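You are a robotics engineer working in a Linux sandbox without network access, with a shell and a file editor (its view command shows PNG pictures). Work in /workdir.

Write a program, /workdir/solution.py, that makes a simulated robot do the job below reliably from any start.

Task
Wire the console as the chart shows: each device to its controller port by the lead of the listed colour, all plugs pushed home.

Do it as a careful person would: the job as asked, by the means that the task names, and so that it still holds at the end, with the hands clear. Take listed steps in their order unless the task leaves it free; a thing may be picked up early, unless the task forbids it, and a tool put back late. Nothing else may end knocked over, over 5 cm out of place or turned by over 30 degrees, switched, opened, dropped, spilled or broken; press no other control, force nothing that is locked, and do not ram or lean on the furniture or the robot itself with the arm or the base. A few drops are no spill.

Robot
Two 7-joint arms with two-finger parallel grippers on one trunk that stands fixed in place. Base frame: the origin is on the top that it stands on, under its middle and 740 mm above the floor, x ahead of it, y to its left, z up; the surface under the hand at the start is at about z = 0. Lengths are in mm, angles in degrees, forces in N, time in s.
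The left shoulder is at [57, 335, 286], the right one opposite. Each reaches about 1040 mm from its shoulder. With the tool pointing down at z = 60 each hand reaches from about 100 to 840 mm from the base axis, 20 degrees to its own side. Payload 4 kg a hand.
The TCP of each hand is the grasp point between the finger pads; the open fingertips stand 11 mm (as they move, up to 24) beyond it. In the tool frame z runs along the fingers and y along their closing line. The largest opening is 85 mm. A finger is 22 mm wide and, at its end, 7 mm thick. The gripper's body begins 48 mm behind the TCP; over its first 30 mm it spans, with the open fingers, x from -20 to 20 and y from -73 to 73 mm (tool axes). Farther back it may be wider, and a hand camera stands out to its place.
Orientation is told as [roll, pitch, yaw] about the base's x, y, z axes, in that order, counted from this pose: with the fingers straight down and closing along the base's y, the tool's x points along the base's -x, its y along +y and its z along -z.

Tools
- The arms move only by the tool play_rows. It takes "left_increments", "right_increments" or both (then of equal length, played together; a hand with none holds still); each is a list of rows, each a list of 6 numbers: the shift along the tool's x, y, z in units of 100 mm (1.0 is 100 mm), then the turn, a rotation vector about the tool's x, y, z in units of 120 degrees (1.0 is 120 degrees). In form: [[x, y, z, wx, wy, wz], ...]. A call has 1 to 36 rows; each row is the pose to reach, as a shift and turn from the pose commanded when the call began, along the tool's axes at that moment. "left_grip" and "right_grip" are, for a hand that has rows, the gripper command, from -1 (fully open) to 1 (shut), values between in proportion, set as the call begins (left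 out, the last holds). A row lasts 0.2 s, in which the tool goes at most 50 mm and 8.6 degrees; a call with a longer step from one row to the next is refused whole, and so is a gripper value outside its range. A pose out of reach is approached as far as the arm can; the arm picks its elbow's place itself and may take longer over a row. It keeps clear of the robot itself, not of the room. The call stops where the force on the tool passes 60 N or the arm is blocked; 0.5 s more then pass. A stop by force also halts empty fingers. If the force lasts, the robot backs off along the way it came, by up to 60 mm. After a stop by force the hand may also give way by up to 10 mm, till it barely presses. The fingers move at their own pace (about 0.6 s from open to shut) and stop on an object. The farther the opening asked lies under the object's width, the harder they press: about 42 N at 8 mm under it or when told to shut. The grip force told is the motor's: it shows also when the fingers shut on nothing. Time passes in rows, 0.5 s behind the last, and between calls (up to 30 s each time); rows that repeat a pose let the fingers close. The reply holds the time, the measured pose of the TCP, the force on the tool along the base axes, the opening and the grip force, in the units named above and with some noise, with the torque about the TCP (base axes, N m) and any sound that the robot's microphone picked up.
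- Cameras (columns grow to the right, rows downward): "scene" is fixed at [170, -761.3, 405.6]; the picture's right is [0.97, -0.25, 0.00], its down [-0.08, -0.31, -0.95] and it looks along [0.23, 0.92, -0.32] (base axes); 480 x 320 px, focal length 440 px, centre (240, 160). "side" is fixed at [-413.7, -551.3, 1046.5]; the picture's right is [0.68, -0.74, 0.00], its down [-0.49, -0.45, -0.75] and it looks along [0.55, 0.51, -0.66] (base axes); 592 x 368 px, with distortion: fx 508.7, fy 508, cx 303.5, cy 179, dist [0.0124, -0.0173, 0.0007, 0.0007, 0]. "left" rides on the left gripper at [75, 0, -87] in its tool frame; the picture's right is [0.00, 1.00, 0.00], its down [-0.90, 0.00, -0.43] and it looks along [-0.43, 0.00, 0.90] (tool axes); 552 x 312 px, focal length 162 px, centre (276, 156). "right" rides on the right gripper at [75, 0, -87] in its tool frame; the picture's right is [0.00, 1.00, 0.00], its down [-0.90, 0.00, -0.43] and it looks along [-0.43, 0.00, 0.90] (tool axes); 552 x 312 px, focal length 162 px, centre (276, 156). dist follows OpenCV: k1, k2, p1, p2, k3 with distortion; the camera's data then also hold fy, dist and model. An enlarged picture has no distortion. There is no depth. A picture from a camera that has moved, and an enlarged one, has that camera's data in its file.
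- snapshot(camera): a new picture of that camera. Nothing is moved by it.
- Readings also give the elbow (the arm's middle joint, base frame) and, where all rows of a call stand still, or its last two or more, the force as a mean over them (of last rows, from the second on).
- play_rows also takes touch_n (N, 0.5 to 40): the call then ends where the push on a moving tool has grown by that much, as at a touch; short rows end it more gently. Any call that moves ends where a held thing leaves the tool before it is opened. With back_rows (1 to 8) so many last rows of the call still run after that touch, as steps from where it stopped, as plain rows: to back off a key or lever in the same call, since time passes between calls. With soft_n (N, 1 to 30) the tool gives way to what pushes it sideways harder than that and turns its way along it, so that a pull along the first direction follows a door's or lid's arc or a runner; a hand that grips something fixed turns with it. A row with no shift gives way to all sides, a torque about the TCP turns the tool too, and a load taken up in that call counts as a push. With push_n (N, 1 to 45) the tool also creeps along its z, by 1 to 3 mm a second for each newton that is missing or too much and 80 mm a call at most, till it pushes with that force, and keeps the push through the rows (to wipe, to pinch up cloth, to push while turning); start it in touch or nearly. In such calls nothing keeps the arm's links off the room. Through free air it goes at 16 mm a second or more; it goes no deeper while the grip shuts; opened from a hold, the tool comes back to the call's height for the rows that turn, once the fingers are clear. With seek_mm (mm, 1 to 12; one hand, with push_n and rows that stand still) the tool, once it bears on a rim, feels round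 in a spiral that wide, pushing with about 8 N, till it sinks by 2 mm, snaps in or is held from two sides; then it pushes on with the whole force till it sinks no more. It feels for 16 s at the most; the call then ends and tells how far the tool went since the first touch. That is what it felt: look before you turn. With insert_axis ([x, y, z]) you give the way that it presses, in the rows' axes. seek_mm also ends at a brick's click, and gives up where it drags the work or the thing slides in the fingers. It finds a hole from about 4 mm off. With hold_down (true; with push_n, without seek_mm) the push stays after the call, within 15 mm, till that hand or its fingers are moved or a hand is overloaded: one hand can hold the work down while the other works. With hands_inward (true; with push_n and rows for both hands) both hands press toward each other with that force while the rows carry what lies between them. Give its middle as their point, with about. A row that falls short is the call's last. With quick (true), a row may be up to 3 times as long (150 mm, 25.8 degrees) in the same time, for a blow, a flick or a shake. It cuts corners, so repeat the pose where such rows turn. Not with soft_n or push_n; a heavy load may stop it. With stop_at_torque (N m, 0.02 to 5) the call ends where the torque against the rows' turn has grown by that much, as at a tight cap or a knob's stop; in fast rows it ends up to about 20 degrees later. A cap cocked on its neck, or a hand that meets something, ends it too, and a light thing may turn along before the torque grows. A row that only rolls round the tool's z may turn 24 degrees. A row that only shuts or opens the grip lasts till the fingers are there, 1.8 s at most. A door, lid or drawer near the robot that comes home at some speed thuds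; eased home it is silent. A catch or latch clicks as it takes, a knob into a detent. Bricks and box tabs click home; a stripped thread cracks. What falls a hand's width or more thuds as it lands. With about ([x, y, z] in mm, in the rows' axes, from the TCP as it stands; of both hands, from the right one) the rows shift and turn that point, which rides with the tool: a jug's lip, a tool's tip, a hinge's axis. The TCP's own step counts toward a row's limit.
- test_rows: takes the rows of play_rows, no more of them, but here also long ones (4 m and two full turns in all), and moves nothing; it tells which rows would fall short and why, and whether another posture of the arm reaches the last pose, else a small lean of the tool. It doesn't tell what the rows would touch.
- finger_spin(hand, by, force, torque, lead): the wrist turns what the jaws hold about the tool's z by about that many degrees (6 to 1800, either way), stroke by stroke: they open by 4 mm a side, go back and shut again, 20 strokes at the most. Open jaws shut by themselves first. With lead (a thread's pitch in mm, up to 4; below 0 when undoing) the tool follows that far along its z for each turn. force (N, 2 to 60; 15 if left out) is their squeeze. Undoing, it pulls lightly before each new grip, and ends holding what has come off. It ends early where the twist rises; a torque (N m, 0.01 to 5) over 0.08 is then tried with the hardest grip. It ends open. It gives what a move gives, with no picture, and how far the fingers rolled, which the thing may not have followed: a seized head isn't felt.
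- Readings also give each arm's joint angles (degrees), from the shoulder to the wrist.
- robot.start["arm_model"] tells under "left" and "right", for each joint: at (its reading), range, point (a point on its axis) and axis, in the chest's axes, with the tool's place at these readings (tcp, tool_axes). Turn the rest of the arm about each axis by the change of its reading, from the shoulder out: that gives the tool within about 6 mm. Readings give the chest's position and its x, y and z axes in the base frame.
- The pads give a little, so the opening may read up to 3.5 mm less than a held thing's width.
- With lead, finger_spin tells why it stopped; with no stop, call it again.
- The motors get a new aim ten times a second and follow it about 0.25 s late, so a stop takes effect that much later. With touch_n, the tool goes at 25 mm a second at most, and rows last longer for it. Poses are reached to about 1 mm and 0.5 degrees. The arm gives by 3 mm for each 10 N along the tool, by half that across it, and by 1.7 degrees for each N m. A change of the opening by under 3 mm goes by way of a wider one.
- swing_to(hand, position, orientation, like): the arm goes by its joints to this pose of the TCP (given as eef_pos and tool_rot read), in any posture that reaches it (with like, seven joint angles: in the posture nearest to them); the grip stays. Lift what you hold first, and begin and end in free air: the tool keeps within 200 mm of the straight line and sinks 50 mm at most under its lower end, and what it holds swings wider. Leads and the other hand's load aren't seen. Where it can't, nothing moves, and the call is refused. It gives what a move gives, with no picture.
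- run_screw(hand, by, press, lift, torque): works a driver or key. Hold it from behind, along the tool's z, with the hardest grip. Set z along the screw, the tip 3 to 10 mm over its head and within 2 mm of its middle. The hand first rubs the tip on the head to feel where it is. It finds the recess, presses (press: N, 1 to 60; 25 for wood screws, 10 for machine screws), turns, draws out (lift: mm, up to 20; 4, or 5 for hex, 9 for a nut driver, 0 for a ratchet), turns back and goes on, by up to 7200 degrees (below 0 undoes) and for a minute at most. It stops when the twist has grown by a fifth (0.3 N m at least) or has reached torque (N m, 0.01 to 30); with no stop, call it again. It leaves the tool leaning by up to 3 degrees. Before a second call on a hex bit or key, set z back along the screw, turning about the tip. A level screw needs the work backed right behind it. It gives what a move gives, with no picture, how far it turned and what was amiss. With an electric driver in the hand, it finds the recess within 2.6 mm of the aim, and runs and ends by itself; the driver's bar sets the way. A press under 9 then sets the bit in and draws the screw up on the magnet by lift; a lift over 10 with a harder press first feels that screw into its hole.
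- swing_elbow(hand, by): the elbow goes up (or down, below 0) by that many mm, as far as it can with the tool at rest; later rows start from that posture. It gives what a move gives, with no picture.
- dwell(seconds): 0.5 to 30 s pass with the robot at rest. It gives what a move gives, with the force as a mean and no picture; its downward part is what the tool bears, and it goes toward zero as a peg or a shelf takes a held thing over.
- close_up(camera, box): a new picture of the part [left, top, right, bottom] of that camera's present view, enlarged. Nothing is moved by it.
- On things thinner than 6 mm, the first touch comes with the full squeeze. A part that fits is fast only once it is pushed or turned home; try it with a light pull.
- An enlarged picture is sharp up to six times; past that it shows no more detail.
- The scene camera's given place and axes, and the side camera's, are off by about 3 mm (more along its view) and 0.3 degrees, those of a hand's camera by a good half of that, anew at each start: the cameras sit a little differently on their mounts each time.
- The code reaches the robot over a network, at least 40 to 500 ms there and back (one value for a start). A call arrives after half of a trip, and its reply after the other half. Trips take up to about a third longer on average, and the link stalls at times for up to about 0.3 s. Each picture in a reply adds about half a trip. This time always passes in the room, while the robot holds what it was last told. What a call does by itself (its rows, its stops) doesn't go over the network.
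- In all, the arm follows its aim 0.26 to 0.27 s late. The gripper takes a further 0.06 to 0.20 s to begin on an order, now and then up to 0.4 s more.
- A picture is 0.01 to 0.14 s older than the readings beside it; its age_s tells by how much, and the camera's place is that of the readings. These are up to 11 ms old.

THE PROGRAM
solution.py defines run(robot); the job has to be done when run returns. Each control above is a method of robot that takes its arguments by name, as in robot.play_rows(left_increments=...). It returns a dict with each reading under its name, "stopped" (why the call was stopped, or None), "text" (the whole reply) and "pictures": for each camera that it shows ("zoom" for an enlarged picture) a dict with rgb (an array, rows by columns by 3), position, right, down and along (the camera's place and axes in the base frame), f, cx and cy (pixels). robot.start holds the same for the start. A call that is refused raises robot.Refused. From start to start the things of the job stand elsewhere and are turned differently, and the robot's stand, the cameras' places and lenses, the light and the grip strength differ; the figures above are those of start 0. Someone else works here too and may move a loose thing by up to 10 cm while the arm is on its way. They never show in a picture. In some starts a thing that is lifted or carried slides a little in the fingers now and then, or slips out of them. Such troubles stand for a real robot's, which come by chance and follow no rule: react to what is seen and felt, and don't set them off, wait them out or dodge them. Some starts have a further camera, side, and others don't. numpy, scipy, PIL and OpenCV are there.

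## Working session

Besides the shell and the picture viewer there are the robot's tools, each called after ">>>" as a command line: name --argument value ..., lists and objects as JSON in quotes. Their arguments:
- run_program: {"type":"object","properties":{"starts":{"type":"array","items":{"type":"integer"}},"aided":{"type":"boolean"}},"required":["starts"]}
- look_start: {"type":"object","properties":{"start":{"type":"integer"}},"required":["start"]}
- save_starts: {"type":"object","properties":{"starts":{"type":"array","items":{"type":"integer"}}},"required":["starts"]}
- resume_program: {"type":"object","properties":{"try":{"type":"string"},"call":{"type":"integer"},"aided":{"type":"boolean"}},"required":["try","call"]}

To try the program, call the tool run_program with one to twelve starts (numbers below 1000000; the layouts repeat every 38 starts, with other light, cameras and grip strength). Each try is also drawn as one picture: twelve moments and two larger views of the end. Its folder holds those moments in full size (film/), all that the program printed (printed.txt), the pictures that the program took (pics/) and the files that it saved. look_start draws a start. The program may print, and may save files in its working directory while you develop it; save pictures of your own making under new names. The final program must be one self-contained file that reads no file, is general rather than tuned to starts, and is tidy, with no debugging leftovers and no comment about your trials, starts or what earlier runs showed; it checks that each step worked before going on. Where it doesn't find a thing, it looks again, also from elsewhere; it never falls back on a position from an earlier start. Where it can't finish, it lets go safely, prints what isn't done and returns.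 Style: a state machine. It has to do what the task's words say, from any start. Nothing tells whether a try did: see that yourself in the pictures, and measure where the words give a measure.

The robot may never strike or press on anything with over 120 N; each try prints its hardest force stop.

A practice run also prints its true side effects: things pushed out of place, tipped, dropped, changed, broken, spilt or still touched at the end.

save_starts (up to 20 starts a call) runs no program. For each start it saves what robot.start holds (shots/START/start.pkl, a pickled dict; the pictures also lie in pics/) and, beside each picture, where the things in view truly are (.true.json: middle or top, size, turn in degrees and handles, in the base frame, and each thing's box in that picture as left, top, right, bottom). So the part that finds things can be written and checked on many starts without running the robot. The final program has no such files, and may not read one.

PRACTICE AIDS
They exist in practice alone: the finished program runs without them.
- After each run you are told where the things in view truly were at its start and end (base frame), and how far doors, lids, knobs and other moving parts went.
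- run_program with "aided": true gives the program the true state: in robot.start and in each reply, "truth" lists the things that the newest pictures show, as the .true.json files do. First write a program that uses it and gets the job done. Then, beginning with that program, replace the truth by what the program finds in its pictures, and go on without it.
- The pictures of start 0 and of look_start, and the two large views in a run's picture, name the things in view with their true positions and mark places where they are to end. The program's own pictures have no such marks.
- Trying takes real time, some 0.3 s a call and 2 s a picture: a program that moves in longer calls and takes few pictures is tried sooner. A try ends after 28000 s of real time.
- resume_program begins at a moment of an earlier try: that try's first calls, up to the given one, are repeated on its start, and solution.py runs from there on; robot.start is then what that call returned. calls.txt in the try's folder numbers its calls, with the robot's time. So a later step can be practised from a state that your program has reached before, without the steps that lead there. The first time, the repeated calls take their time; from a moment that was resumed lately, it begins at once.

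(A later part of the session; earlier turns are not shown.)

```bash
cd /workdir/dev; cat src/h_job.py
```

```text
# ---------------------------------------------------------------- the job

class Job:
    """The state machine. Each state is a method that does one step, checks it and returns the next state."""
    PATIENCE, LAYINGS, SPRINGS = 30, 5, 7

    def __init__(self, robot):
        self.robot, self.room, self.table = robot, Room(), Table()
        self.hand = Hand(robot, "left", self.room)
        self.eye = Eye(robot, self.hand)
        self.planner = Planner(self.room, self.table, self.hand)
        self.leads, self.expected, self.raised = {}, {}, {}
        self.tried = {colour: [] for colour in COLOURS}
        self.delays, self.misses, self.springs = Counter(), Counter(), Counter()
        self.chart_view = self.view = self.colour = self.socket = self.hole = self.cord_way = None
        self.plugs = self.step = self.taken = self.laid = self.in_the_way = None
        self.direct = self.surveyed = self.choked = self.inspected = False
        self.setbacks = self.pushes = self.sweeps = self.layings = self.replugs = self.drift = 0

    def run(self):
        state = self.make_room
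        while state:
            try:
                state = state()
            except Exception as setback:
                isinstance(setback, Setback) or __import__("traceback").print_exc(file=__import__("sys").stdout)  # dev
                print(f"Setback in '{state.__name__}': {setback}.")
                state = self.after_setback(state, setback)

    def after_setback(self, state, setback):
        self.setbacks += 1
        self.delays[self.colour] += 4 if state in (self.find_plug, self.approach, self.lay_down) else 1
        if state in (self.take, self.regrip) and self.step:
            self.planner.failed.append(self.step)
        if self.hand.load:
            gives_up = self.setbacks >= self.PATIENCE or state == self.lay_down and self.layings >= self.LAYINGS
            return self.let_fall if gives_up else self.lay_down
        if self.setbacks >= self.PATIENCE + 3:
            return self.report
        return self.shed if isinstance(setback, Snag) else self.withdraw

    def open_sockets(self, colour):
        return [name for name in self.leads[colour] if name not in self.room.standing]

    @property
    def anchor(self):
        """Where the cord of the present lead is tied by a plug that is home."""
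        names = [name for name in self.leads[self.colour] if name in self.room.standing]
        return self.room.seated(names[0]).at(TAIL) if names else None

    @property
    def depth(self):
        """How far the tip of the held plug's pin is under the deck."""
        return DECK - self.hand.load.plug.to_base(*self.hand.pose).at(TIP)[2]

    @property
    def far_way(self):
        """The way along the console that leads away from the loose leads."""
        return self.room.console.axes[:, 0]

    # ---- getting to know the place

    def make_room(self):
        """Raises both hands and draws the right arm back."""
        right = Hand(self.robot, "right", self.room)
        right.line(right.pose[0] * [1, 1, 0] + 430 * UP)
        right.swing(np.array([0, -30, 0, 100, 0, 95, right.joints[6]]))
        joints, own = right.arm.forward(right.joints)[2][0], self.hand.arm.shoulder
        self.room.posts += [(joints[0] * [1, 1, 0], joints[1], 55), (joints[1], joints[3], 50), (joints[3], joints[5], 50),
                            (joints[5], right.pose[0], 100), (own * [1, 1, 0], own, 50)]
        self.hand.line(self.hand.pose[0] * [1, 1, 0] + 430 * UP, width=OPEN)
        return self.seek_console

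    def seek_console(self):
        for x, y in ((330, 90), (300, -120), (350, 300), (230, 60)):
            view = self.eye.look([np.array([x, y, z]) for z in (560.0, 500.0)], around(np.array([x, y, 0.0]), 300))
            console, score = find_console(view, (x, y))
            if score > 0.5:
                self.room.console = fit_console([view], console)[0]
                self.eye.white = panel_colour(view, self.room.console)
                return self.seek_chart
        raise Setback("the console isn't found")

    def seek_chart(self):
        console = self.room.console
        behind = console.to_base(grid((-260, 0, 260), (130, 230), (0,)))
        points = np.vstack([behind, behind + console.axes[:, 1] * 110 + 200 * UP])
        for x, y, z in np.roll([(0, -50, 470), (-100, 0, 470), (80, -90, 450)], -self.setbacks, 0):
            view = self.eye.look([console.to_base([x, y, z]), console.to_base([x - 60, y, z + 30])], points)
            chart, score = find_chart(view, console)
            if score > 0.4:
                self.chart_view = self.eye.shoot(chart.to_base(on_card(*grid((-220, 220), (0, 245)).T)))
                self.room.chart = chart = find_chart(self.chart_view, console)[0]
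                self.room.wall = find_wall([view, self.eye.snapshot()], chart)
                return self.study_console
        raise Setback("the chart isn't found")

    def study_console(self):
        """Looks at the console from all sides: that tells how the camera sits. Reads the chart by its labels."""
        console = self.room.console
        rings = console.to_base(grid((-150, 0, 150), (-80, 55), (DECK,)))
        views, labels = [], {}
        for place, turned in (((120, -90, 270), 0), ((0, -20, 300), 0), ((0, -20, 300), 1), ((-190, -20, 250), 0)):
            places = [console.to_base(np.add(place, shift)) for shift in ((0, 0, 0), (-50, 0, 0), (-50, -30, 50))]
            views.append(self.eye.look(places, rings, -views[-1].axes[:, 0] if turned else None))
            if len(views) == 2:
                near = [self.eye.shoot(console.to_base(grid(xs, (-80, 30), (DECK,)))) for xs in ((-158, 5), (-32, 158))]
        self.room.console, self.eye.mount = fit_console(views, console, calibrate=True)
        self.eye.white = panel_colour(views[1], self.room.console)
        for view in near:
            view.remount(self.eye.mount)
        for name, (x, _) in SOCKETS.items():
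            labels[name] = label_words(near[x >= 0], self.room.console, name)
        rows = read_chart(self.chart_view, self.room.chart, labels)
        print("The chart says:", "; ".join(f"{device} to {port} by {colour}" for device, colour, port in rows))
        self.leads = {colour: sorted((device, port), key=SOCKETS.get) for device, colour, port in rows}
        return self.survey

    def survey(self):
        """Looks over the console and the table around it, and follows the console if it has been moved."""
        console = self.room.console
        points = console.to_base(grid((-250, 60, 370), (-240, -60, 100), (0,)))
        places = np.roll([(30, -70, 430), (-20, -20, 430), (0, 0, 480)], -self.setbacks, 0)
        view = self.eye.look(console.to_base(places), points)
        rough, score = find_console(view, (console.x, console.y))
        if score < 0.4:
            raise Setback("the console isn't seen")
        near = self.eye.shoot(rough.to_base(grid((-165, 165), (-70, 70), (DECK, 100))))
        for guess in (rough, console) if console.apart(rough) > 14 else (console,):
            try:
                fitted = fit_console([near], guess)[0]
            except Setback:
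                continue
            print("   console", round(score, 2), round(console.apart(rough)), round(console.apart(fitted), 1))  # dev
            if console.apart(fitted) > 3:
                self.room.console = fitted
            break
        self.table.note(view, self.room)
        return self.carry if self.hand.load else self.choose

    # ---- finding and taking a plug

    def choose(self):
        """Picks the next lead. The farthest go in first, so that no cord is drawn across a finished one."""
        if self.misses[self.colour] and self.in_the_way:
            print(f"Plugging the {self.in_the_way} lead anew, as its cord lies over {self.socket}.")
            self.colour, self.in_the_way = self.in_the_way, None
            self.socket, self.cord_way = self.leads[self.colour][0], self.far_way
            return self.regrip
        colours = [colour for colour in self.leads if self.open_sockets(colour)]
        if not colours:
            return self.inspect
        self.inspected = False
        self.colour = min(colours, key=lambda c: (self.delays[c] // 4, -sum(SOCKETS[name][0] for name in self.leads[c])))
        return self.find_plug

    def lookouts(self):
        """Where to look for a plug, the likeliest first: (camera places, points to take in)."""
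        console = self.room.console
        if self.colour in self.expected:
            spot = self.expected[self.colour] * [1, 1, 0]
            shifts = ((0, 0), (80, 0), (-80, 0), (0, 100), (160, 0), (100, 160), (100, 260))
            yield [spot + [x, y, 330] for x, y in shifts], around(spot, 140 if self.delays[self.colour] < 4 else 220)
        for x, y, half in ((-270, 0, (110, 290)), (-270, -170, (200, 160)), (-270, 190, (200, 160)),
                           (0, -40, (220, 190)), (-480, 0, (130, 290)), (300, -40, (170, 220))):
            points = console.to_base(grid((x - half[0], x, x + half[0]), (y - half[1], y, y + half[1]), (0,)))
            yield [console.to_base([x + dx, y + dy, 380]) for dx, dy in ((0, 0), (0, 80), (0, -80), (-90, 0))], points

    def find_plug(self):
        for places, points in self.lookouts():
            try:
                self.view = self.eye.look(places, points)
            except NoWay:
                continue
            self.table.note(self.eye.snapshot(), self.room)
            self.table.note(self.view, self.room)
            found = find_plugs(self.view, self.room)
            self.room.lying = [plug for plug in self.room.lying if not self.view.sees(plug.middle)] + sum(found.values(), [])
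            self.plugs = found[self.colour][:len(self.open_sockets(self.colour))]
            for plug in self.plugs:
                if self.laid and np.linalg.norm(plug.middle - self.laid.middle) < 50:
                    self.drift = azimuth_of(plug.axis) - azimuth_of(self.laid.axis)
                    print("   drift", round((self.drift + 180) % 360 - 180))  # dev
            if self.plugs:
                return self.approach
        return self.start_over(f"no loose {self.colour} plug is found")

    def approach(self):
        """Goes to a plug: to take it for its socket if that can be, else to lay it down in a better place."""
        if self.anchor is not None and self.misses[self.colour] >= 2:
            return self.start_over(f"the second {self.colour} plug doesn't go in")
        steps = self.planner.direct(self.plugs, self.open_sockets(self.colour)[0], self.view, self.far_way)
        self.direct = bool(steps)
        print("   found", [(*np.round(self.room.console.to_own(p.middle)).tolist(), round((azimuth_of(p.axis) - self.room.console.yaw + 180) % 360 - 180)) for p in self.plugs])  # dev
        if not steps and self.layings < self.LAYINGS:
            steps = self.planner.aside(self.plugs, self.view)
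            if not steps or steps[0].cost > ANEW:
                reach = 280 if self.anchor is None else 80
                steps = best_of(steps + self.planner.pinches(self.plugs[0], self.colour, self.view, reach))
        if not steps and self.anchor is None and self.delays[self.colour] >= 4:
            self.room.lying = []
            steps = self.planner.aside(self.plugs, self.view)
        if not steps:
            return self.start_over(f"the hand has no room at the {self.colour} plug")
        self.go_to(steps)
        print(f"Taking {self.colour} at {np.round(self.room.console.to_own(self.step.plug.middle)[:2])} slant {angle_between(self.step.grip.axis, UP):.0f} cost {self.step.cost:.0f}", self.direct, 'CORD' * int(on_cord(self.step.grip)))  # dev
        return self.take

    def start_over(self, reason):
        """A lead whose second plug can't be had is drawn out of the way by its first one."""
        self.layings = 0
        if self.anchor is None or self.setbacks >= self.PATIENCE:
            raise Setback(reason)
        print(f"Unplugging the lead, as {reason}.")
        self.setbacks += 1
        self.misses[self.colour] = 0
        self.socket = next(name for name in self.leads[self.colour] if name in self.room.standing)
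        self.cord_way = (self.expected[self.colour] - self.anchor) * [1, 1, 0]
        return self.regrip

    def go_to(self, steps):
        self.step = None
        try:
            self.step = steps[self.hand.travel([step.posture for step in steps])]
        except NoWay:
            self.planner.failed += steps[:6]
            raise

    def take(self):
        """Looks at the plug from near, and grips it if it still lies there."""
        hand, step, plug = self.hand, self.step, self.step.plug
        if not on_cord(step.grip):
            plug, score = fit_plug([self.eye.shoot(around(plug.middle, 40))], self.colour, plug, np.eye(3)[:2], [UP], 1.3)
            print("   near", round(score, 2), np.round(plug.middle - step.plug.middle, 1)[:2], np.round(angle_between(plug.axis, step.plug.axis)))  # dev
            if score < 0.6:
                raise Setback(f"the {self.colour} plug isn't where it was seen")
        position, axes = taking_pose(plug, step.grip)
        if not hand.line(position + DROP * UP, axes=axes, width=step.width, step=5, touch_n=8):
            raise Setback("the hand was stopped on its way to the plug")
        on_cord(step.grip) and self.eye.shoot(around(plug.middle, 70))  # dev
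        drift = (hand.pose[0] - position) * [1, 1, 0]
        hand.line(position - drift - 2 * on_cord(step.grip) * UP, touch_n=6, step=3)
        if hand.pose[0][2] - position[2] > 2.5:
            raise Setback("the fingers came down on something")
        self.close_on(plug.to_tool(*hand.pose), self.anchor)
        self.room.lying = [other for other in self.room.lying if np.linalg.norm(other.middle - plug.middle) > 12]
        self.expected[self.colour] = plug.middle
        hand.lift(LIFT)
        self.check_grip()
        if not self.direct:
            return self.lay_down
        return self.hoist if self.anchor is None else self.throw

    def close_on(self, plug, anchor):
        """Shuts the fingers on a plug that is at this place in the tool frame."""
        self.hand.grip(0)
        least, most = girths(self.step.grip)
        if not least < self.hand.width < most:
            raise Setback(f"the fingers closed to {self.hand.width:.0f} mm, not on a plug")
        self.hand.load = Load(Plug(plug.middle * [1, 0, 1], unit(plug.axis * [1, 0, 1])), anchor)
        self.taken, self.laid, self.pushes, self.surveyed = self.step, None, 0, False

    def check_grip(self):
        if self.hand.width < girths(self.taken.grip)[0]:
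            self.hand.load = None
            self.hand.grip(AJAR)
            self.expected[self.colour] = self.hand.pose[0]
            raise Setback(f"the {self.colour} plug slipped out of the fingers")

    def regrip(self):
        """Takes hold of a plug that stands in its socket."""
< truncated lines 274-334 >
...et_fall(self):
        """Lowers the held plug as far as there is room, and lets go."""
        hand = self.hand
        position, axes = hand.pose
        hand.load = None
        self.expected[self.colour] = position
        hand.line(self.planner.free_run(position, axes, OPEN, -position[2] * UP, 15), step=12, touch_n=4)
        hand.grip(OPEN)
        return self.withdraw

    def pass_through(self, points, grip, goal, pitch=PIN_DOWN):
        """Carries the held plug through the points, or near them, on the way to the goal posture."""
        for point in points:
            for shift in ((0, 0, 0), (0, 0, -50), (80, 0, -50)):
                with suppress(NoWay):
                    self.hand.travel(self.planner.passings(point + shift, grip, goal, pitch))
                    break
                print("   skipped", np.round(point + shift))  # dev
            self.check_grip()

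    def land_other_plug(self, place, grip, goal, pitch=PIN_DOWN):
        """Lifts the lead by the held plug, so that the other one hangs, and sets that down at the place."""
        here, there = self.hand.pose[0] * [1, 1, 0], place * [1, 1, 0]
        self.hand.load.anchor = None
        self.pass_through([here + HANGING * UP, there + HANGING * UP, there + LANDING * UP], grip, goal, pitch)
        self.hand.load.anchor = there

    def pluggings(self, grip):
        steps = self.planner.from_here(self.planner.pluggings(self.socket, grip, self.cord_way), 0.5)
        if not steps:
            raise Setback(f"the hand has no room at {self.socket}")
        return steps

    def hoist(self):
        """Lands the lead's other plug on bare table, where it can be taken once the held one is home."""
        self.room.lying = [plug for plug in self.room.lying if plug not in self.plugs]
        self.socket, other = self.planner.landing(self.colour, self.leads[self.colour], self.tried[self.colour])
        print("   landing", self.socket, np.round(self.room.console.to_own(other.middle)[:2]), round((azimuth_of(other.axis) - self.room.console.yaw + 180) % 360 - 180))  # dev
        self.expected[self.colour], self.cord_way, self.layings = other.middle, other.axis, 0
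        self.tried[self.colour].append(other.middle)
        grip = self.hand.load.plug
        self.land_other_plug(other.at(TIP), grip, self.pluggings(grip)[0].posture)
        return self.carry

    def throw(self):
        """Takes the second plug over and beyond the first, so that the cord's loop falls clear of the open sockets."""
        self.socket, self.cord_way, grip = self.open_sockets(self.colour)[0], self.far_way, self.hand.load.plug
        middle = self.room.console.to_base([self.room.console.to_own(self.anchor)[0], 0, 0])
        if (self.hand.pose[0] - middle) @ self.far_way < 100:
            points = [middle + ahead * self.far_way + z * UP for ahead, z in ((0, 320), (190, 250), (200, 160))]
            self.pass_through(points, grip, self.pluggings(grip)[0].posture)
        return self.carry

    def go_over_socket(self, grip):
        self.step = None
        self.go_to(self.pluggings(grip))
        print("   side", round(azimuth_of(self.room.console.axes.T @ self.step.axes[:, 0])), "cost", round(self.step.cost))  # dev

    def carry(self):
        """Brings the plug over its socket, and sees that the console is still there."""
        room = self.room
        self.go_over_socket(self.hand.load.plug)
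        self.check_grip()
        view = self.eye.shoot(around(room.socket(self.socket), 80))
        rings = find_rings(view, room.console, [name for name in SOCKETS if name not in room.standing], 8)
        print("   rings", len(rings))  # dev
        if rings:
            in_place = np.median(np.linalg.norm(ring_errors(view, room.console, rings), axis=1)) < 2.5
        else:
            in_place = any(is_standing(view, room.seated(name), colour)
                           for name, colour in room.standing.items() if colour != "white")
        if in_place or self.surveyed:
            return self.gauge
        self.surveyed = True
        return self.survey

    # ---- plugging it in

    def gauge(self):
        """Sees how the plug sits in the fingers: it may have lain aslant, or have slid."""
        hand, step = self.hand, self.step
        ends = np.array([TAIL - 8, TIP + 14])
        first = self.eye.shoot(hand.load.plug.to_base(*hand.pose).at(ends))
        hand.line(hand.aim[0] - 25 * UP, step=25)
        plug = hand.load.plug.to_base(*hand.pose)
        plug, score = fit_held([self.eye.shoot(plug.at(ends)), first], plug, *hand.pose)
        seen = plug.to_tool(*hand.pose)  # dev
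        print("   gauge", round(score, 2), np.round(seen.at(TIP) - hand.load.plug.at(TIP), 1), round(angle_between(seen.axis, UP) - angle_between(hand.load.plug.axis, UP)))  # dev
        if score > 0.3:
            hand.load.plug = plug.to_tool(*hand.pose)
        elif self.pushes:
            raise Setback("it can't be seen how the plug sits in the fingers")
        pose = seated_pose(self.room.socket(self.socket), hand.load.plug, azimuth_of(step.axes[:, 0]))
        if angle_between(hand.load.plug.axis, step.grip.axis) < 8 and self.planner.may_plug_from_here(*pose):
            step.position, step.axes = pose
        else:
            self.go_over_socket(hand.load.plug)
        return self.lower

    def lower(self):
        """Brings the pin down to just over the socket."""
        hand, step = self.hand, self.step
        if not (hand.line(step.position + 50 * UP, axes=step.axes, step=25)
                and hand.line(step.position + 21 * UP, step=5, touch_n=6)):
            hand.line(step.position + HOVER * UP, step=25)
            raise Setback("the hand was stopped on its way to the socket")
        self.sweeps = 0
        return self.aim

    def aim(self):
        """Lines the pin up with the hole as the camera sees it, and looks whether a cord is in the way."""
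        hand, room, step = self.hand, self.room, self.step
        self.check_grip()
        view = self.eye.shoot(around(room.socket(self.socket), 13, (0, 25)))
        ring = find_rings(view, room.console, [self.socket], 5)
        socket, sideways = room.socket(self.socket), step.level_axes[1]
        self.hole = view.at_height(ring[self.socket], DECK) if ring else socket
        self.in_the_way = cord_over(view, self.hole, [colour for colour in self.leads if not self.open_sockets(colour)])
        error = socket - hand.load.plug.to_base(*hand.pose).at(TIP)
        step.position[:2] = (hand.aim[0] + error + (self.hole - socket) @ sideways * sideways)[:2]
        print("   ring", ring and np.round(step.level_axes @ (self.hole - socket), 1))  # dev
        sweeps_due = 2 if is_covered(view, self.hole) else 1 if self.pushes or not ring else 0
        return self.sweep if self.sweeps < sweeps_due else self.feel

    def sweep(self):
        """Pushes any cord off the socket with the pin, farther each time."""
        hand, step = self.hand, self.step
        forward, sideways = step.level_axes
        level = step.position + (TIP - FACE) * UP
        start = (-7 if self.sweeps else 7) * forward
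        hand.line(level + start + 7 * UP, axes=step.axes, step=10)
        hand.line(level + start - 3 * UP, touch_n=3, step=2)
        level[2] = min(hand.pose[0][2], level[2] + 1.5) + 0.7
        hand.line(level + start)
        goals, reach = [], 18 + 14 * min(self.sweeps + self.pushes, 3)
        for way in (-unit(start), sideways, -sideways, unit(start)):
            goals += [self.planner.free_run(level, step.axes, 2 * RADIUS, reach * way, 1.5)] * 2 + [level]
        hand.line(*goals, step=15, touch_n=8)
        print("   swept", bool(hand.reply["stopped"]))  # dev
        hand.line(hand.aim[0] + 7 * UP, *[step.position + 21 * UP] * 2, axes=step.axes)
        self.sweeps += 1
        return self.aim

    def feel(self):
        """Sets the pin down, lets it slip into the hole, and feels round for the hole if it doesn't; all lightly."""
        hand, step = self.hand, self.step
        hand.line(*[step.position + 18 * UP] * 2, axes=step.axes, step=10)
        if hand.line(step.position + 1 * UP, step=2, touch_n=3) or self.depth < -3:
            print("   feel", round(self.depth, 1), "MISSED")  # dev
            return self.draw_back
        print("   feel", round(self.depth, 1))  # dev
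        for force, options in ((6, {}), (4, {"seek_mm": 5 + 2 * self.pushes})):
            if self.depth < IN_HOLE:
                self.thrust(force, **options)
                print("   thrust", force, round(self.depth, 1), np.round(step.level_axes @ (hand.pose[0] - step.position), 1))  # dev
        self.choked = False
        return self.push if self.depth >= IN_HOLE else self.draw_back

    def push(self):
        """Pushes the plug home. It has to be heard to snap in, and not to spring back, as it does off a cord."""
        hand, standing = self.hand, self.room.standing
        self.thrust(PUSH)
        depth, tips = self.depth, hand.lowest
        self.eye.shoot(around(self.hole, 20, (0, 42)))  # dev
        self.thrust(1)
        springy = depth - self.depth > SPRING
        print("   depth", round(depth, 1), "tips", round(tips - DECK, 1), "spring", round(depth - self.depth, 1), self.socket in standing, "LATE" * hand.heard("snap"), "POP" * hand.heard("pop"))  # dev
        if self.socket in standing and not springy:
            print(f"The {self.colour} plug is home in {self.socket}.")
            return self.let_go
        if tips < DECK + 4.5 and not self.choked:
            return self.choke_up
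        if self.socket in standing:
            print(f"A cord is pinched at {self.socket}.")
            self.springs[self.socket] += 1
        return self.let_go if self.socket in standing and self.springs[self.socket] >= self.SPRINGS else self.draw_back

    def thrust(self, force, **options):
        """Pushes the held plug at its socket, and listens whether the latch takes or lets go."""
        self.hand.thrust(force, **options)
        if self.hand.heard("snap"):
            self.room.standing[self.socket] = self.colour
        if self.hand.heard("pop"):
            self.room.standing.pop(self.socket, None)

    def choke_up(self):
        """Takes the plug higher up, as the fingertips stand on the deck or on a cord."""
        hand = self.hand
        self.choked = True
        hand.grip(self.step.width)
        hand.line(hand.aim[0] + (DECK + 13 - hand.lowest) * UP, step=3)
        hand.grip(0)
        self.check_grip()
        hand.load.plug = Plug(self.hole + (FACE + 3) * UP, -UP).to_tool(*hand.pose)
        print("   choked")  # dev
        return self.push

    def draw_back(self):
        """Lifts a plug that didn't go home, for another attempt: first as before, then from other sides."""
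        self.depth < IN_HOLE and self.eye.shoot(around(self.room.socket(self.socket), 25, (0, 45)))  # dev
        self.pushes += 1
        self.lift_out()
        if self.pushes == 1:
            return self.gauge
        self.planner.spurned.append((self.socket, self.step.level_axes[0]))
        if self.pushes < 4:
            return self.carry
        self.misses[self.colour] += 1
        raise Setback(f"the plug didn't go home in {self.socket}")

    def let_go(self):
        hand = self.hand
        hand.load = None
        self.layings = self.drift = self.misses[self.colour] = 0
        hand.grip(self.step.width)
        hand.line(hand.aim[0] - BACK * hand.aim[1][:, 2], step=15)
        hand.lift(LIFT)
        if self.open_sockets(self.colour):
            return self.find_plug
        self.delays.clear()
        return self.survey

    # ---- the end

    def inspect(self):
        """Looks at the console from three sides: each plug has to stand in its socket, all the way down."""
        room, views = self.room, []
        points = room.console.to_base(grid((-160, 0, 160), (-55, 55), (DECK, 95)))
        for place in ((-260, -60, 260), (0, -230, 260), (200, -100, 280)):
            shifts = ((0, 0, 0), (-50, 40, 30), (0, 80, 60), (0, 0, 120))
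            with suppress(NoWay):
                views.append(self.eye.look([room.console.to_base(np.add(place, shift)) for shift in shifts], points))
        if len(views) < 2:
            raise Setback("the console can't be seen from two sides")
        heights = {name: standing_height(views, room.seated(name), colour) for name, colour in room.standing.items()}
        print("   heights", list(heights.values()))  # dev
        self.raised = {name: height for name, height in heights.items()
                       if height and height > (3 if room.standing[name] == "white" else 2)}
        if self.replugs < 3:  # dev
            self.raised = {str(self.hand.dice.choice(list(heights))): 0.01}  # dev
        self.inspected = True
        if None in heights.values():
            room.standing = {name: colour for name, colour in room.standing.items() if heights[name] is not None}
            raise Setback("a plug has come out of its socket")
        if self.raised and self.replugs < 3:
            self.replugs += 1
            self.socket = list(self.raised)[self.replugs % len(self.raised)]
            self.colour, self.cord_way = room.standing[self.socket], self.far_way
            print(f"Plugging {self.socket} anew, as its plug stands too high.")
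            return self.regrip
        return self.report

    def shed(self):
        """Works a cord off the empty hand: lifts it gently, turned this way and that, until nothing holds it back."""
        hand = self.hand
        position, axes = hand.pose
        for roll in (0, 90, -90):
            turned = axes @ Rotation.from_euler("z", roll, degrees=True).as_matrix()
            hand.line(position, axes=turned, width=OPEN, touch_n=4)
            if hand.line(hand.arm.lifted(position, turned, max(420 - position[2], 60)), step=5, touch_n=4):
                break
        return self.withdraw

    def withdraw(self):
        """Opens the hand and lifts it clear after a setback."""
        hand = self.hand
        if hand.pose[0][2] < 150:
            hand.line(hand.pose[0], width=max(hand.width, AJAR + 2))
            hand.lift(LIFT, step=15)
        if self.setbacks >= self.PATIENCE:
            return self.report
        return self.survey if self.leads else self.seek_console

    def report(self):
        undone = [f"the {colour} lead isn't in {name}" for colour in self.leads for name in self.open_sockets(colour)]
        undone += [f"the plug in {name} isn't pushed home" for name in self.room.standing
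                   if name in self.raised or self.springs[name] >= self.SPRINGS]
        if not self.leads:
            undone.append("the chart hasn't been read, so nothing is wired")
        elif not self.inspected:
            undone.append("the plugs haven't had their last check")
        print("Not done: " + "; ".join(undone) if undone else "The console is wired as the chart shows.")


def run(robot):
    Job(robot).run()
```

```bash
cd /workdir/dev; sed -n 270,338p src/h_job.py; cat src/f_plugs.py
```

```text
            raise Setback(f"the {self.colour} plug slipped out of the fingers")

    def regrip(self):
        """Takes hold of a plug that stands in its socket."""
        hand, grip = self.hand, grip_of(PLUGGING_SLANTS[0], back=2)
        self.go_over_socket(grip)
        position = self.step.position + self.raised.get(self.socket, 0) * UP
        hand.line(position - BACK * self.step.axes[:, 2], width=self.step.width, step=20)
        if not hand.line(position, step=4, touch_n=8):
            raise Setback("the hand was stopped on its way to the standing plug")
        try:
            self.close_on(grip, None)
        finally:
            if hand.width < RADIUS:
                del self.room.standing[self.socket]
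                self.expected[self.colour] = hand.pose[0]
        return self.draw_back if self.raised.pop(self.socket, None) else self.pull_out

    def pull_out(self):
        self.lift_out()
        return self.hoist if self.anchor is None else self.throw

    def lift_out(self):
        """Draws the held plug up from its socket; if it slips from the fingers there, it counts as still standing."""
        hand = self.hand
        hand.line(hand.aim[0] + 25 * UP, step=4)
        if hand.heard("pop") or hand.width > RADIUS:
            self.room.standing.pop(self.socket, None)
        self.check_grip()
        if self.anchor is not None:
            hand.load.anchor = self.anchor
        hand.line(self.step.position + HOVER * UP, axes=self.step.axes, step=25)
        self.check_grip()

    # ---- carrying it

    def lay_down(self):
        """Lays the held plug where it is easy to take; failing that, back where it was."""
        hand, grip = self.hand, self.taken.grip
        self.check_grip()
        steps = self.planner.layings(self.colour, grip, self.anchor, self.tried[self.colour], self.drift)
        self.layings += 1 if steps else self.LAYINGS
        if steps and self.anchor is None:
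            self.room.lying = [plug for plug in self.room.lying if plug not in self.plugs]
            steps = [step for step in steps if np.allclose(step.position, steps[0].position)]
            self.land_other_plug(steps[0].plug.at(-TRAIL), grip, steps[0].posture, pitch=0)
        elif not steps and self.taken.plug.axis[2] > -0.5:
            steps = self.planner.from_here(self.planner.takings(self.taken.plug, grip))
        self.go_to(steps)
        print("   laying", self.layings, np.round(self.room.console.to_own(self.step.plug.middle)[:2]), round((azimuth_of(self.step.plug.axis) - self.room.console.yaw + 180) % 360 - 180), round(self.step.cost))  # dev
        self.check_grip()
        hand.line(self.step.position + DROP * UP, step=25)
        hand.line(self.step.position + 0.3 * UP, touch_n=4, step=3)
        hand.grip(self.step.width)
        hand.load = None
        hand.lift(LIFT)
        self.laid = None if on_cord(grip) else self.step.plug
        self.expected[self.colour] = self.step.plug.middle
        self.tried[self.colour].append(self.step.plug.middle)
        if self.anchor is None and self.layings >= self.LAYINGS:
            self.layings = 0
            raise Setback(f"no good place is found for the {self.colour} plug")
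        return self.choose if self.setbacks < self.PATIENCE else self.withdraw

    def let_fall(self):
        """Lowers the held plug as far as there is room, and lets go."""
        hand = self.hand
        position, axes = hand.pose
        hand.load = None


# ---------------------------------------------------------------- the plugs

# Points on and around a plug's outline: along its axis, across it, and the weight of its colour there.
OUTLINE = np.vstack([np.c_[points, np.full(len(points), weight / len(points))] for weight, points in (
    (0.40, grid((-12, -7, -2.5, 2, 7), (-5.2, 0, 5.2))),
    (0.20, grid((FACE - 1.3,), (-4.5, -2, 2, 4.5))),
    (0.15, grid((REAR + 1.3,), (-5, 5))),
    (0.25, np.vstack([grid((-19, -21.5, -24), (-1.4, 1.4)), grid((-28, -31), (0,))])),
    (-0.40, grid((-12, -7, -2.5, 2, 7), (-7.8, 7.8))),
    (-0.25, grid((FACE + 1.3, FACE + 4), (-4.7, 4.7))),
    (-0.15, grid((FACE + 3, 19, 29, 33), (0,))),
    (-0.20, grid((REAR - 1.5, -23), (-5.8, 5.8))))])


# The edges of a plug: along its axis, out from it, the angle round it from the side that faces the camera,
# the edge's normal (along and out), and its weight. Angles over 90 are the far rims of the body's ends.
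EDGES = np.vstack([np.c_[points, np.full(len(points), weight / len(points))] for weight, points in (
    (0.18, grid((FACE - 0.1,), (6.2,), np.linspace(-66, 66, 7), (1,), (0,))),
    (0.08, grid((FACE - 0.1,), (6.2,), (-150, -128, 128, 150), (1,), (0,))),
    (0.18, grid((REAR + 0.1,), (6.2,), np.linspace(-66, 66, 7), (-1,), (0,))),
    (0.10, grid((REAR + 0.1,), (6.2,), (-134, -120, 120, 134), (-1,), (0,))),
    (0.08, grid((19, 22.5), (1.75,), (-90, 90), (0,), (1,))),
    (0.20, grid((TIP - 0.1,), (0.6,), (-90, 0, 90), (1,), (0,))),
    (0.06, grid((-23,), (3.0,), (-90, 90), (0,), (1,))),
    (0.12, grid((TAIL,), (2.6,), (-60, 0, 60), (-1,), (0,))))])


def plug_scores(view, colour, middles, axes):
    """How well plugs in these poses match the picture (1 at best)."""
    sight = unit(middles - view.position)
    side = unit(np.cross(axes, sight))
    cosine = np.abs((axes * sight).sum(-1, keepdims=True))
    along, across, weight = OUTLINE.T
    end = np.sign(along) * (np.minimum(np.abs(along - FACE), np.abs(along - REAR)) < 4.5)
    bulge = end * np.sqrt(np.maximum(RADIUS ** 2 - across ** 2, 0)) * cosine / np.sqrt(1.05 - cosine ** 2)
    points = middles[:, None] + (along + bulge)[..., None] * axes[:, None] + across[:, None] * side[:, None]
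    pixels = view.project(points)
    return np.where(view.holds(pixels), lookup(view.colours[colour], pixels), 0.5) @ weight


def fit_plug(views, colour, plug, moves, turns, span=1.0):
    """The best pose near the given one, and its score. It may shift along the moves and turn about the turns."""
    ways = len(moves) + len(turns)
    steps = grid(*[np.arange(-2, 3) if ways < 5 else (-1, 0, 1)] * ways)
    for size in span * np.array([2.0, 2.0, 1.5, 1.0, 1.0, 0.6, 0.4, 0.25]):
        middles = plug.middle + size * steps[:, :len(moves)] @ np.reshape(moves, (-1, 3))
        axes = unit(plug.axis + np.cross(size * 0.06 * steps[:, len(moves):] @ np.reshape(turns, (-1, 3)), plug.axis))
        scores = np.mean([plug_scores(view, colour, middles, axes) for view in views], 0)
        best = scores > scores.max() - 0.003
        plug = Plug(middles[best].mean(0), unit(axes[best].mean(0)))
    return plug, float(scores.max())


def edge_scores(views, middles, axes, reach):
    """How well the edges of plugs in these poses lie within reach of edges in the picture (0.5 is very well).

    Further views show the same plug at the same place of the picture; only the edges that all have count.
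    """
    eye = views[0].position
    side = unit(np.cross(axes, middles - eye))
    own_axes = np.stack([axes, np.cross(axes, side), side], 1)
    along, out, angle, normal_along, normal_out, weight = EDGES.T
    hidden = normal_along * (((eye - middles) * axes).sum(1, keepdims=True) - along) < 0
    radial = heading(angle)[:, [2, 0, 1]] * np.where(hidden & (np.abs(angle) > 90), -1, 1)[..., None]
    points = middles[:, None] + (out[:, None] * radial + np.outer(along, [1, 0, 0])) @ own_axes
    normals = (normal_out[:, None] * radial + np.outer(normal_along, [1, 0, 0])) @ own_axes
    pixels = views[0].project(points + np.multiply.outer(reach * np.array([-3, -1, 1, 3]), normals))
    contrasts = np.linalg.norm(np.diff([lookup(view.tones, pixels) for view in views], axis=1), axis=-1)
    return (contrasts[:, 1] / (contrasts.sum(1) + 0.12)).min(0) @ weight


def fit_held(views, plug, position, axes):
    """The pose of a plug between the pads of a hand in this pose, where it may have slid and turned; and its score.

    Its distance from the camera shows poorly, so it is taken to pass near the same spot of the pads as before.
    """
    hinge, sight = axes[:, 1], unit(plug.middle - views[0].position)
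    pivot = plug.at((position + (FINGERTIP - BITE) * axes[:, 2] - plug.middle) @ plug.axis)
    moves = np.array([np.cross(hinge, sight), sight, hinge])
    coarse = grid(np.arange(-12, 12.1, 0.5), np.arange(-6, 7, 3), np.arange(-2.4, 2.5, 0.8), (-3, 0, 3))
    fine = grid(*[np.arange(-2, 3)] * 4) * [0.3, 1.2, 0.25, 1.2]
    fits = []
    for best in np.outer(np.arange(-54, 64, 9), [0, 0, 0, 1]):
        for changes, reach in ((coarse, 0.5), (fine, 0.3), (fine / 2, 0.25), (fine / 4, 0.25)):
            tries = best + changes
            turn = np.radians(tries[:, 3:])
            plugs = Plug(plug.middle + tries[:, :3] @ moves,
                         plug.axis * np.cos(turn) + np.cross(hinge, plug.axis) * np.sin(turn))
            astray = np.cross(plugs.middle - pivot, plugs.axis) @ hinge
            scores = (edge_scores(views, plugs.middle, plugs.axis, reach)
                      - 0.04 * astray ** 2 / (astray ** 2 + 6) - 0.02 * turn[:, 0] ** 2 / (turn[:, 0] ** 2 + 0.02))
            best = tries[scores.argmax()]
        fits.append((plugs[scores.argmax()], float(scores.max())))
    return max(fits, key=lambda fit: fit[1])


def is_standing(view, plug, colour):
    """Whether the picture shows a plug's body where it stands when it is home."""
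    parts = plug.at(FACE - np.array([[2, 4, 6], [14, 18, 22]]))
    return view.holds(view.project(parts)).all() and view.sample(view.colours[colour], parts).mean(1).min() > 0.3


def standing_height(views, plug, colour):
    """How far above this pose a plug is seen to stand in its socket, or None if the socket is empty."""
    if not any(is_standing(view, plug, colour) for view in views):
        return None
    shifts = grid((-1, 0, 1), (-1, 0, 1), np.arange(-2, 14))
    middles, axes = plug.middle + shifts, np.tile(plug.axis, (len(shifts), 1))
    scores = np.mean([edge_scores([view], middles, axes, 0.8) + 0.3 * plug_scores(view, colour, middles, axes)
                      for view in views], 0)
    return shifts[(scores - 0.03 * (shifts[:, 2] > 3)).argmax(), 2]


def in_plain_sight(view, room, points):
    """Whether nothing known stands between the camera and each point."""
    sight = points[:, None] + np.linspace(0, 0.9, 30)[:, None] ** 2 * (view.position - points)[:, None]
    balls = room.fixed_balls()
    past = segment_distance(balls[:, :3], points[:, None], view.position) - balls[:, 3]
    return (view.sees(points) & (past.min(1) > 0)
            & (np.minimum(room.to_ground(sight), room.to_things(sight)).min(1) > 0))


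def find_plugs(view, room):
    """For each colour, the plugs that lie on the table or the console, the clearest first."""
    cell = 1.5
    radius = np.linalg.norm(sheet(*[np.arange(-15, 15.1, cell)] * 2, 0), axis=-1)
    core, around = radius < 5.5, (radius > 9) & (radius < 15)
    kernel = (core / core.sum() - around / around.sum()).astype(np.float32)
    tries = grid(np.arange(-12, 13, 3), (-1.5, 0, 1.5), np.arange(0, 360, 15))
    axes = heading(tries[:, 2])
    shifts = tries[:, :1] * axes + tries[:, 1:2] * np.cross(UP, axes)
    found = []
    for ground, (length, width) in ((0.0, (650, 450)), (DECK, CONSOLE_HALF + 15)):
        plane = room.console.to_base(sheet(np.arange(-length, length, cell), np.arange(-width, width, cell), ground + RADIUS))
        pixels, seen = view.project(plane), view.sees(plane)
        for colour in COLOURS:
            if colour == "white" and ground:
                continue
            blobs = cv2.filter2D(lookup(view.colours[colour], pixels) * seen, -1, kernel)
            peaks = (blobs > 0.36) & (blobs == cv2.dilate(blobs, np.ones((11, 11))))
            spots = plane[peaks][np.argsort(-blobs[peaks])]
            for spot in spots[(room.ground(spots) == ground) & in_plain_sight(view, room, spots)][:15]:
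                scores = plug_scores(view, colour, spot + shifts, axes)
                if scores.max() > 0.4:
                    guess = Plug(spot + shifts[scores.argmax()], axes[scores.argmax()])
                    found.append((colour, *fit_plug([view], colour, guess, np.eye(3)[:2], [UP], 0.6)))
    plugs = {colour: [] for colour in COLOURS}
    for colour, plug, score in sorted(found, key=lambda entry: -entry[2]):
        others = [other.at(np.array([-32.0, -20, -8, 4])) for other in plugs[colour]]
        apart = [segment_distance(other, view.position, plug.middle).min() for other in others]
        if (score > (0.7 if colour == "white" else 0.6) and min(apart, default=99) > 9
                and in_plain_sight(view, room, plug.middle[None])[0]):
            plugs[colour].append(plug)
    return plugs


def bare_cords(view, room, plug, colour, reach):
    """Places within reach of a lying plug where its cord lies alone, each as a plug that is PINCH ahead of it."""
    points = plug.middle + grid(*[np.arange(-reach, reach, 2)] * 2, (0,))
    points[:, 2] = room.ground(points) + 2
    others = np.max([view.colours[name] for name in COLOURS if name not in (colour, "white")], 0)
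    own = view.colours[colour] * (1 - cv2.dilate(others, np.ones((7, 7))))
    distances = np.linalg.norm(points - plug.middle, axis=1)
    points = points[(view.sample(own, points) > 0.6) & (distances > 36) & (distances < reach)
                    & ~(room.on_console(points, 25) & (colour == "white"))]
    if not len(points):
        return []
    points, ways = points[in_plain_sight(view, room, points)], heading(np.arange(0, 180, 10))
    lines = points[:, None, None] + ways[:, None] * np.arange(-12, 13, 4)[:, None]
    beside = lines + np.multiply.outer([-7, 7], np.cross(UP, ways))[:, None, :, None]
    scores = view.sample(own, lines).mean(2) - np.maximum(view.sample(own, beside), clutter(view, room, beside)).max((0, 3))
    found = []
    for k in np.argsort(-scores.max(1)):
        if scores[k].max() > 0.45 and all(np.linalg.norm(points[k] - other.at(-PINCH)) > 25 for other in found):
            way = ways[scores[k].argmax()]
            way = way * np.copysign(1, way @ (plug.middle - points[k]))
            found.append(Plug(points[k] + (RADIUS - 2) * UP + PINCH * way, way))
    return found


def cord_over(view, hole, colours):
    """Which of these colours of lead, if any, is seen low over a socket."""
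    points = around(hole, 6, (2, 6, 10, 14))
    shares = {colour: view.sample(view.colours[colour], points).mean() for colour in colours if colour != "white"}
    print("   over", {c: round(float(v), 2) for c, v in shares.items() if v > 0.02})  # dev
    return max((colour for colour in shares if shares[colour] > 0.08), key=shares.get, default=None)


def clutter(view, room, points):
    """How far each point on the ground is covered by a lead, as the picture shows it."""
    painted = np.max([view.sample(view.colours[name], points) for name in COLOURS if name != "white"], 0)
    white = view.sample(view.colours["white"], points) * ~room.on_console(points, 10)
    return np.maximum(painted, white) * view.sees(points)
```

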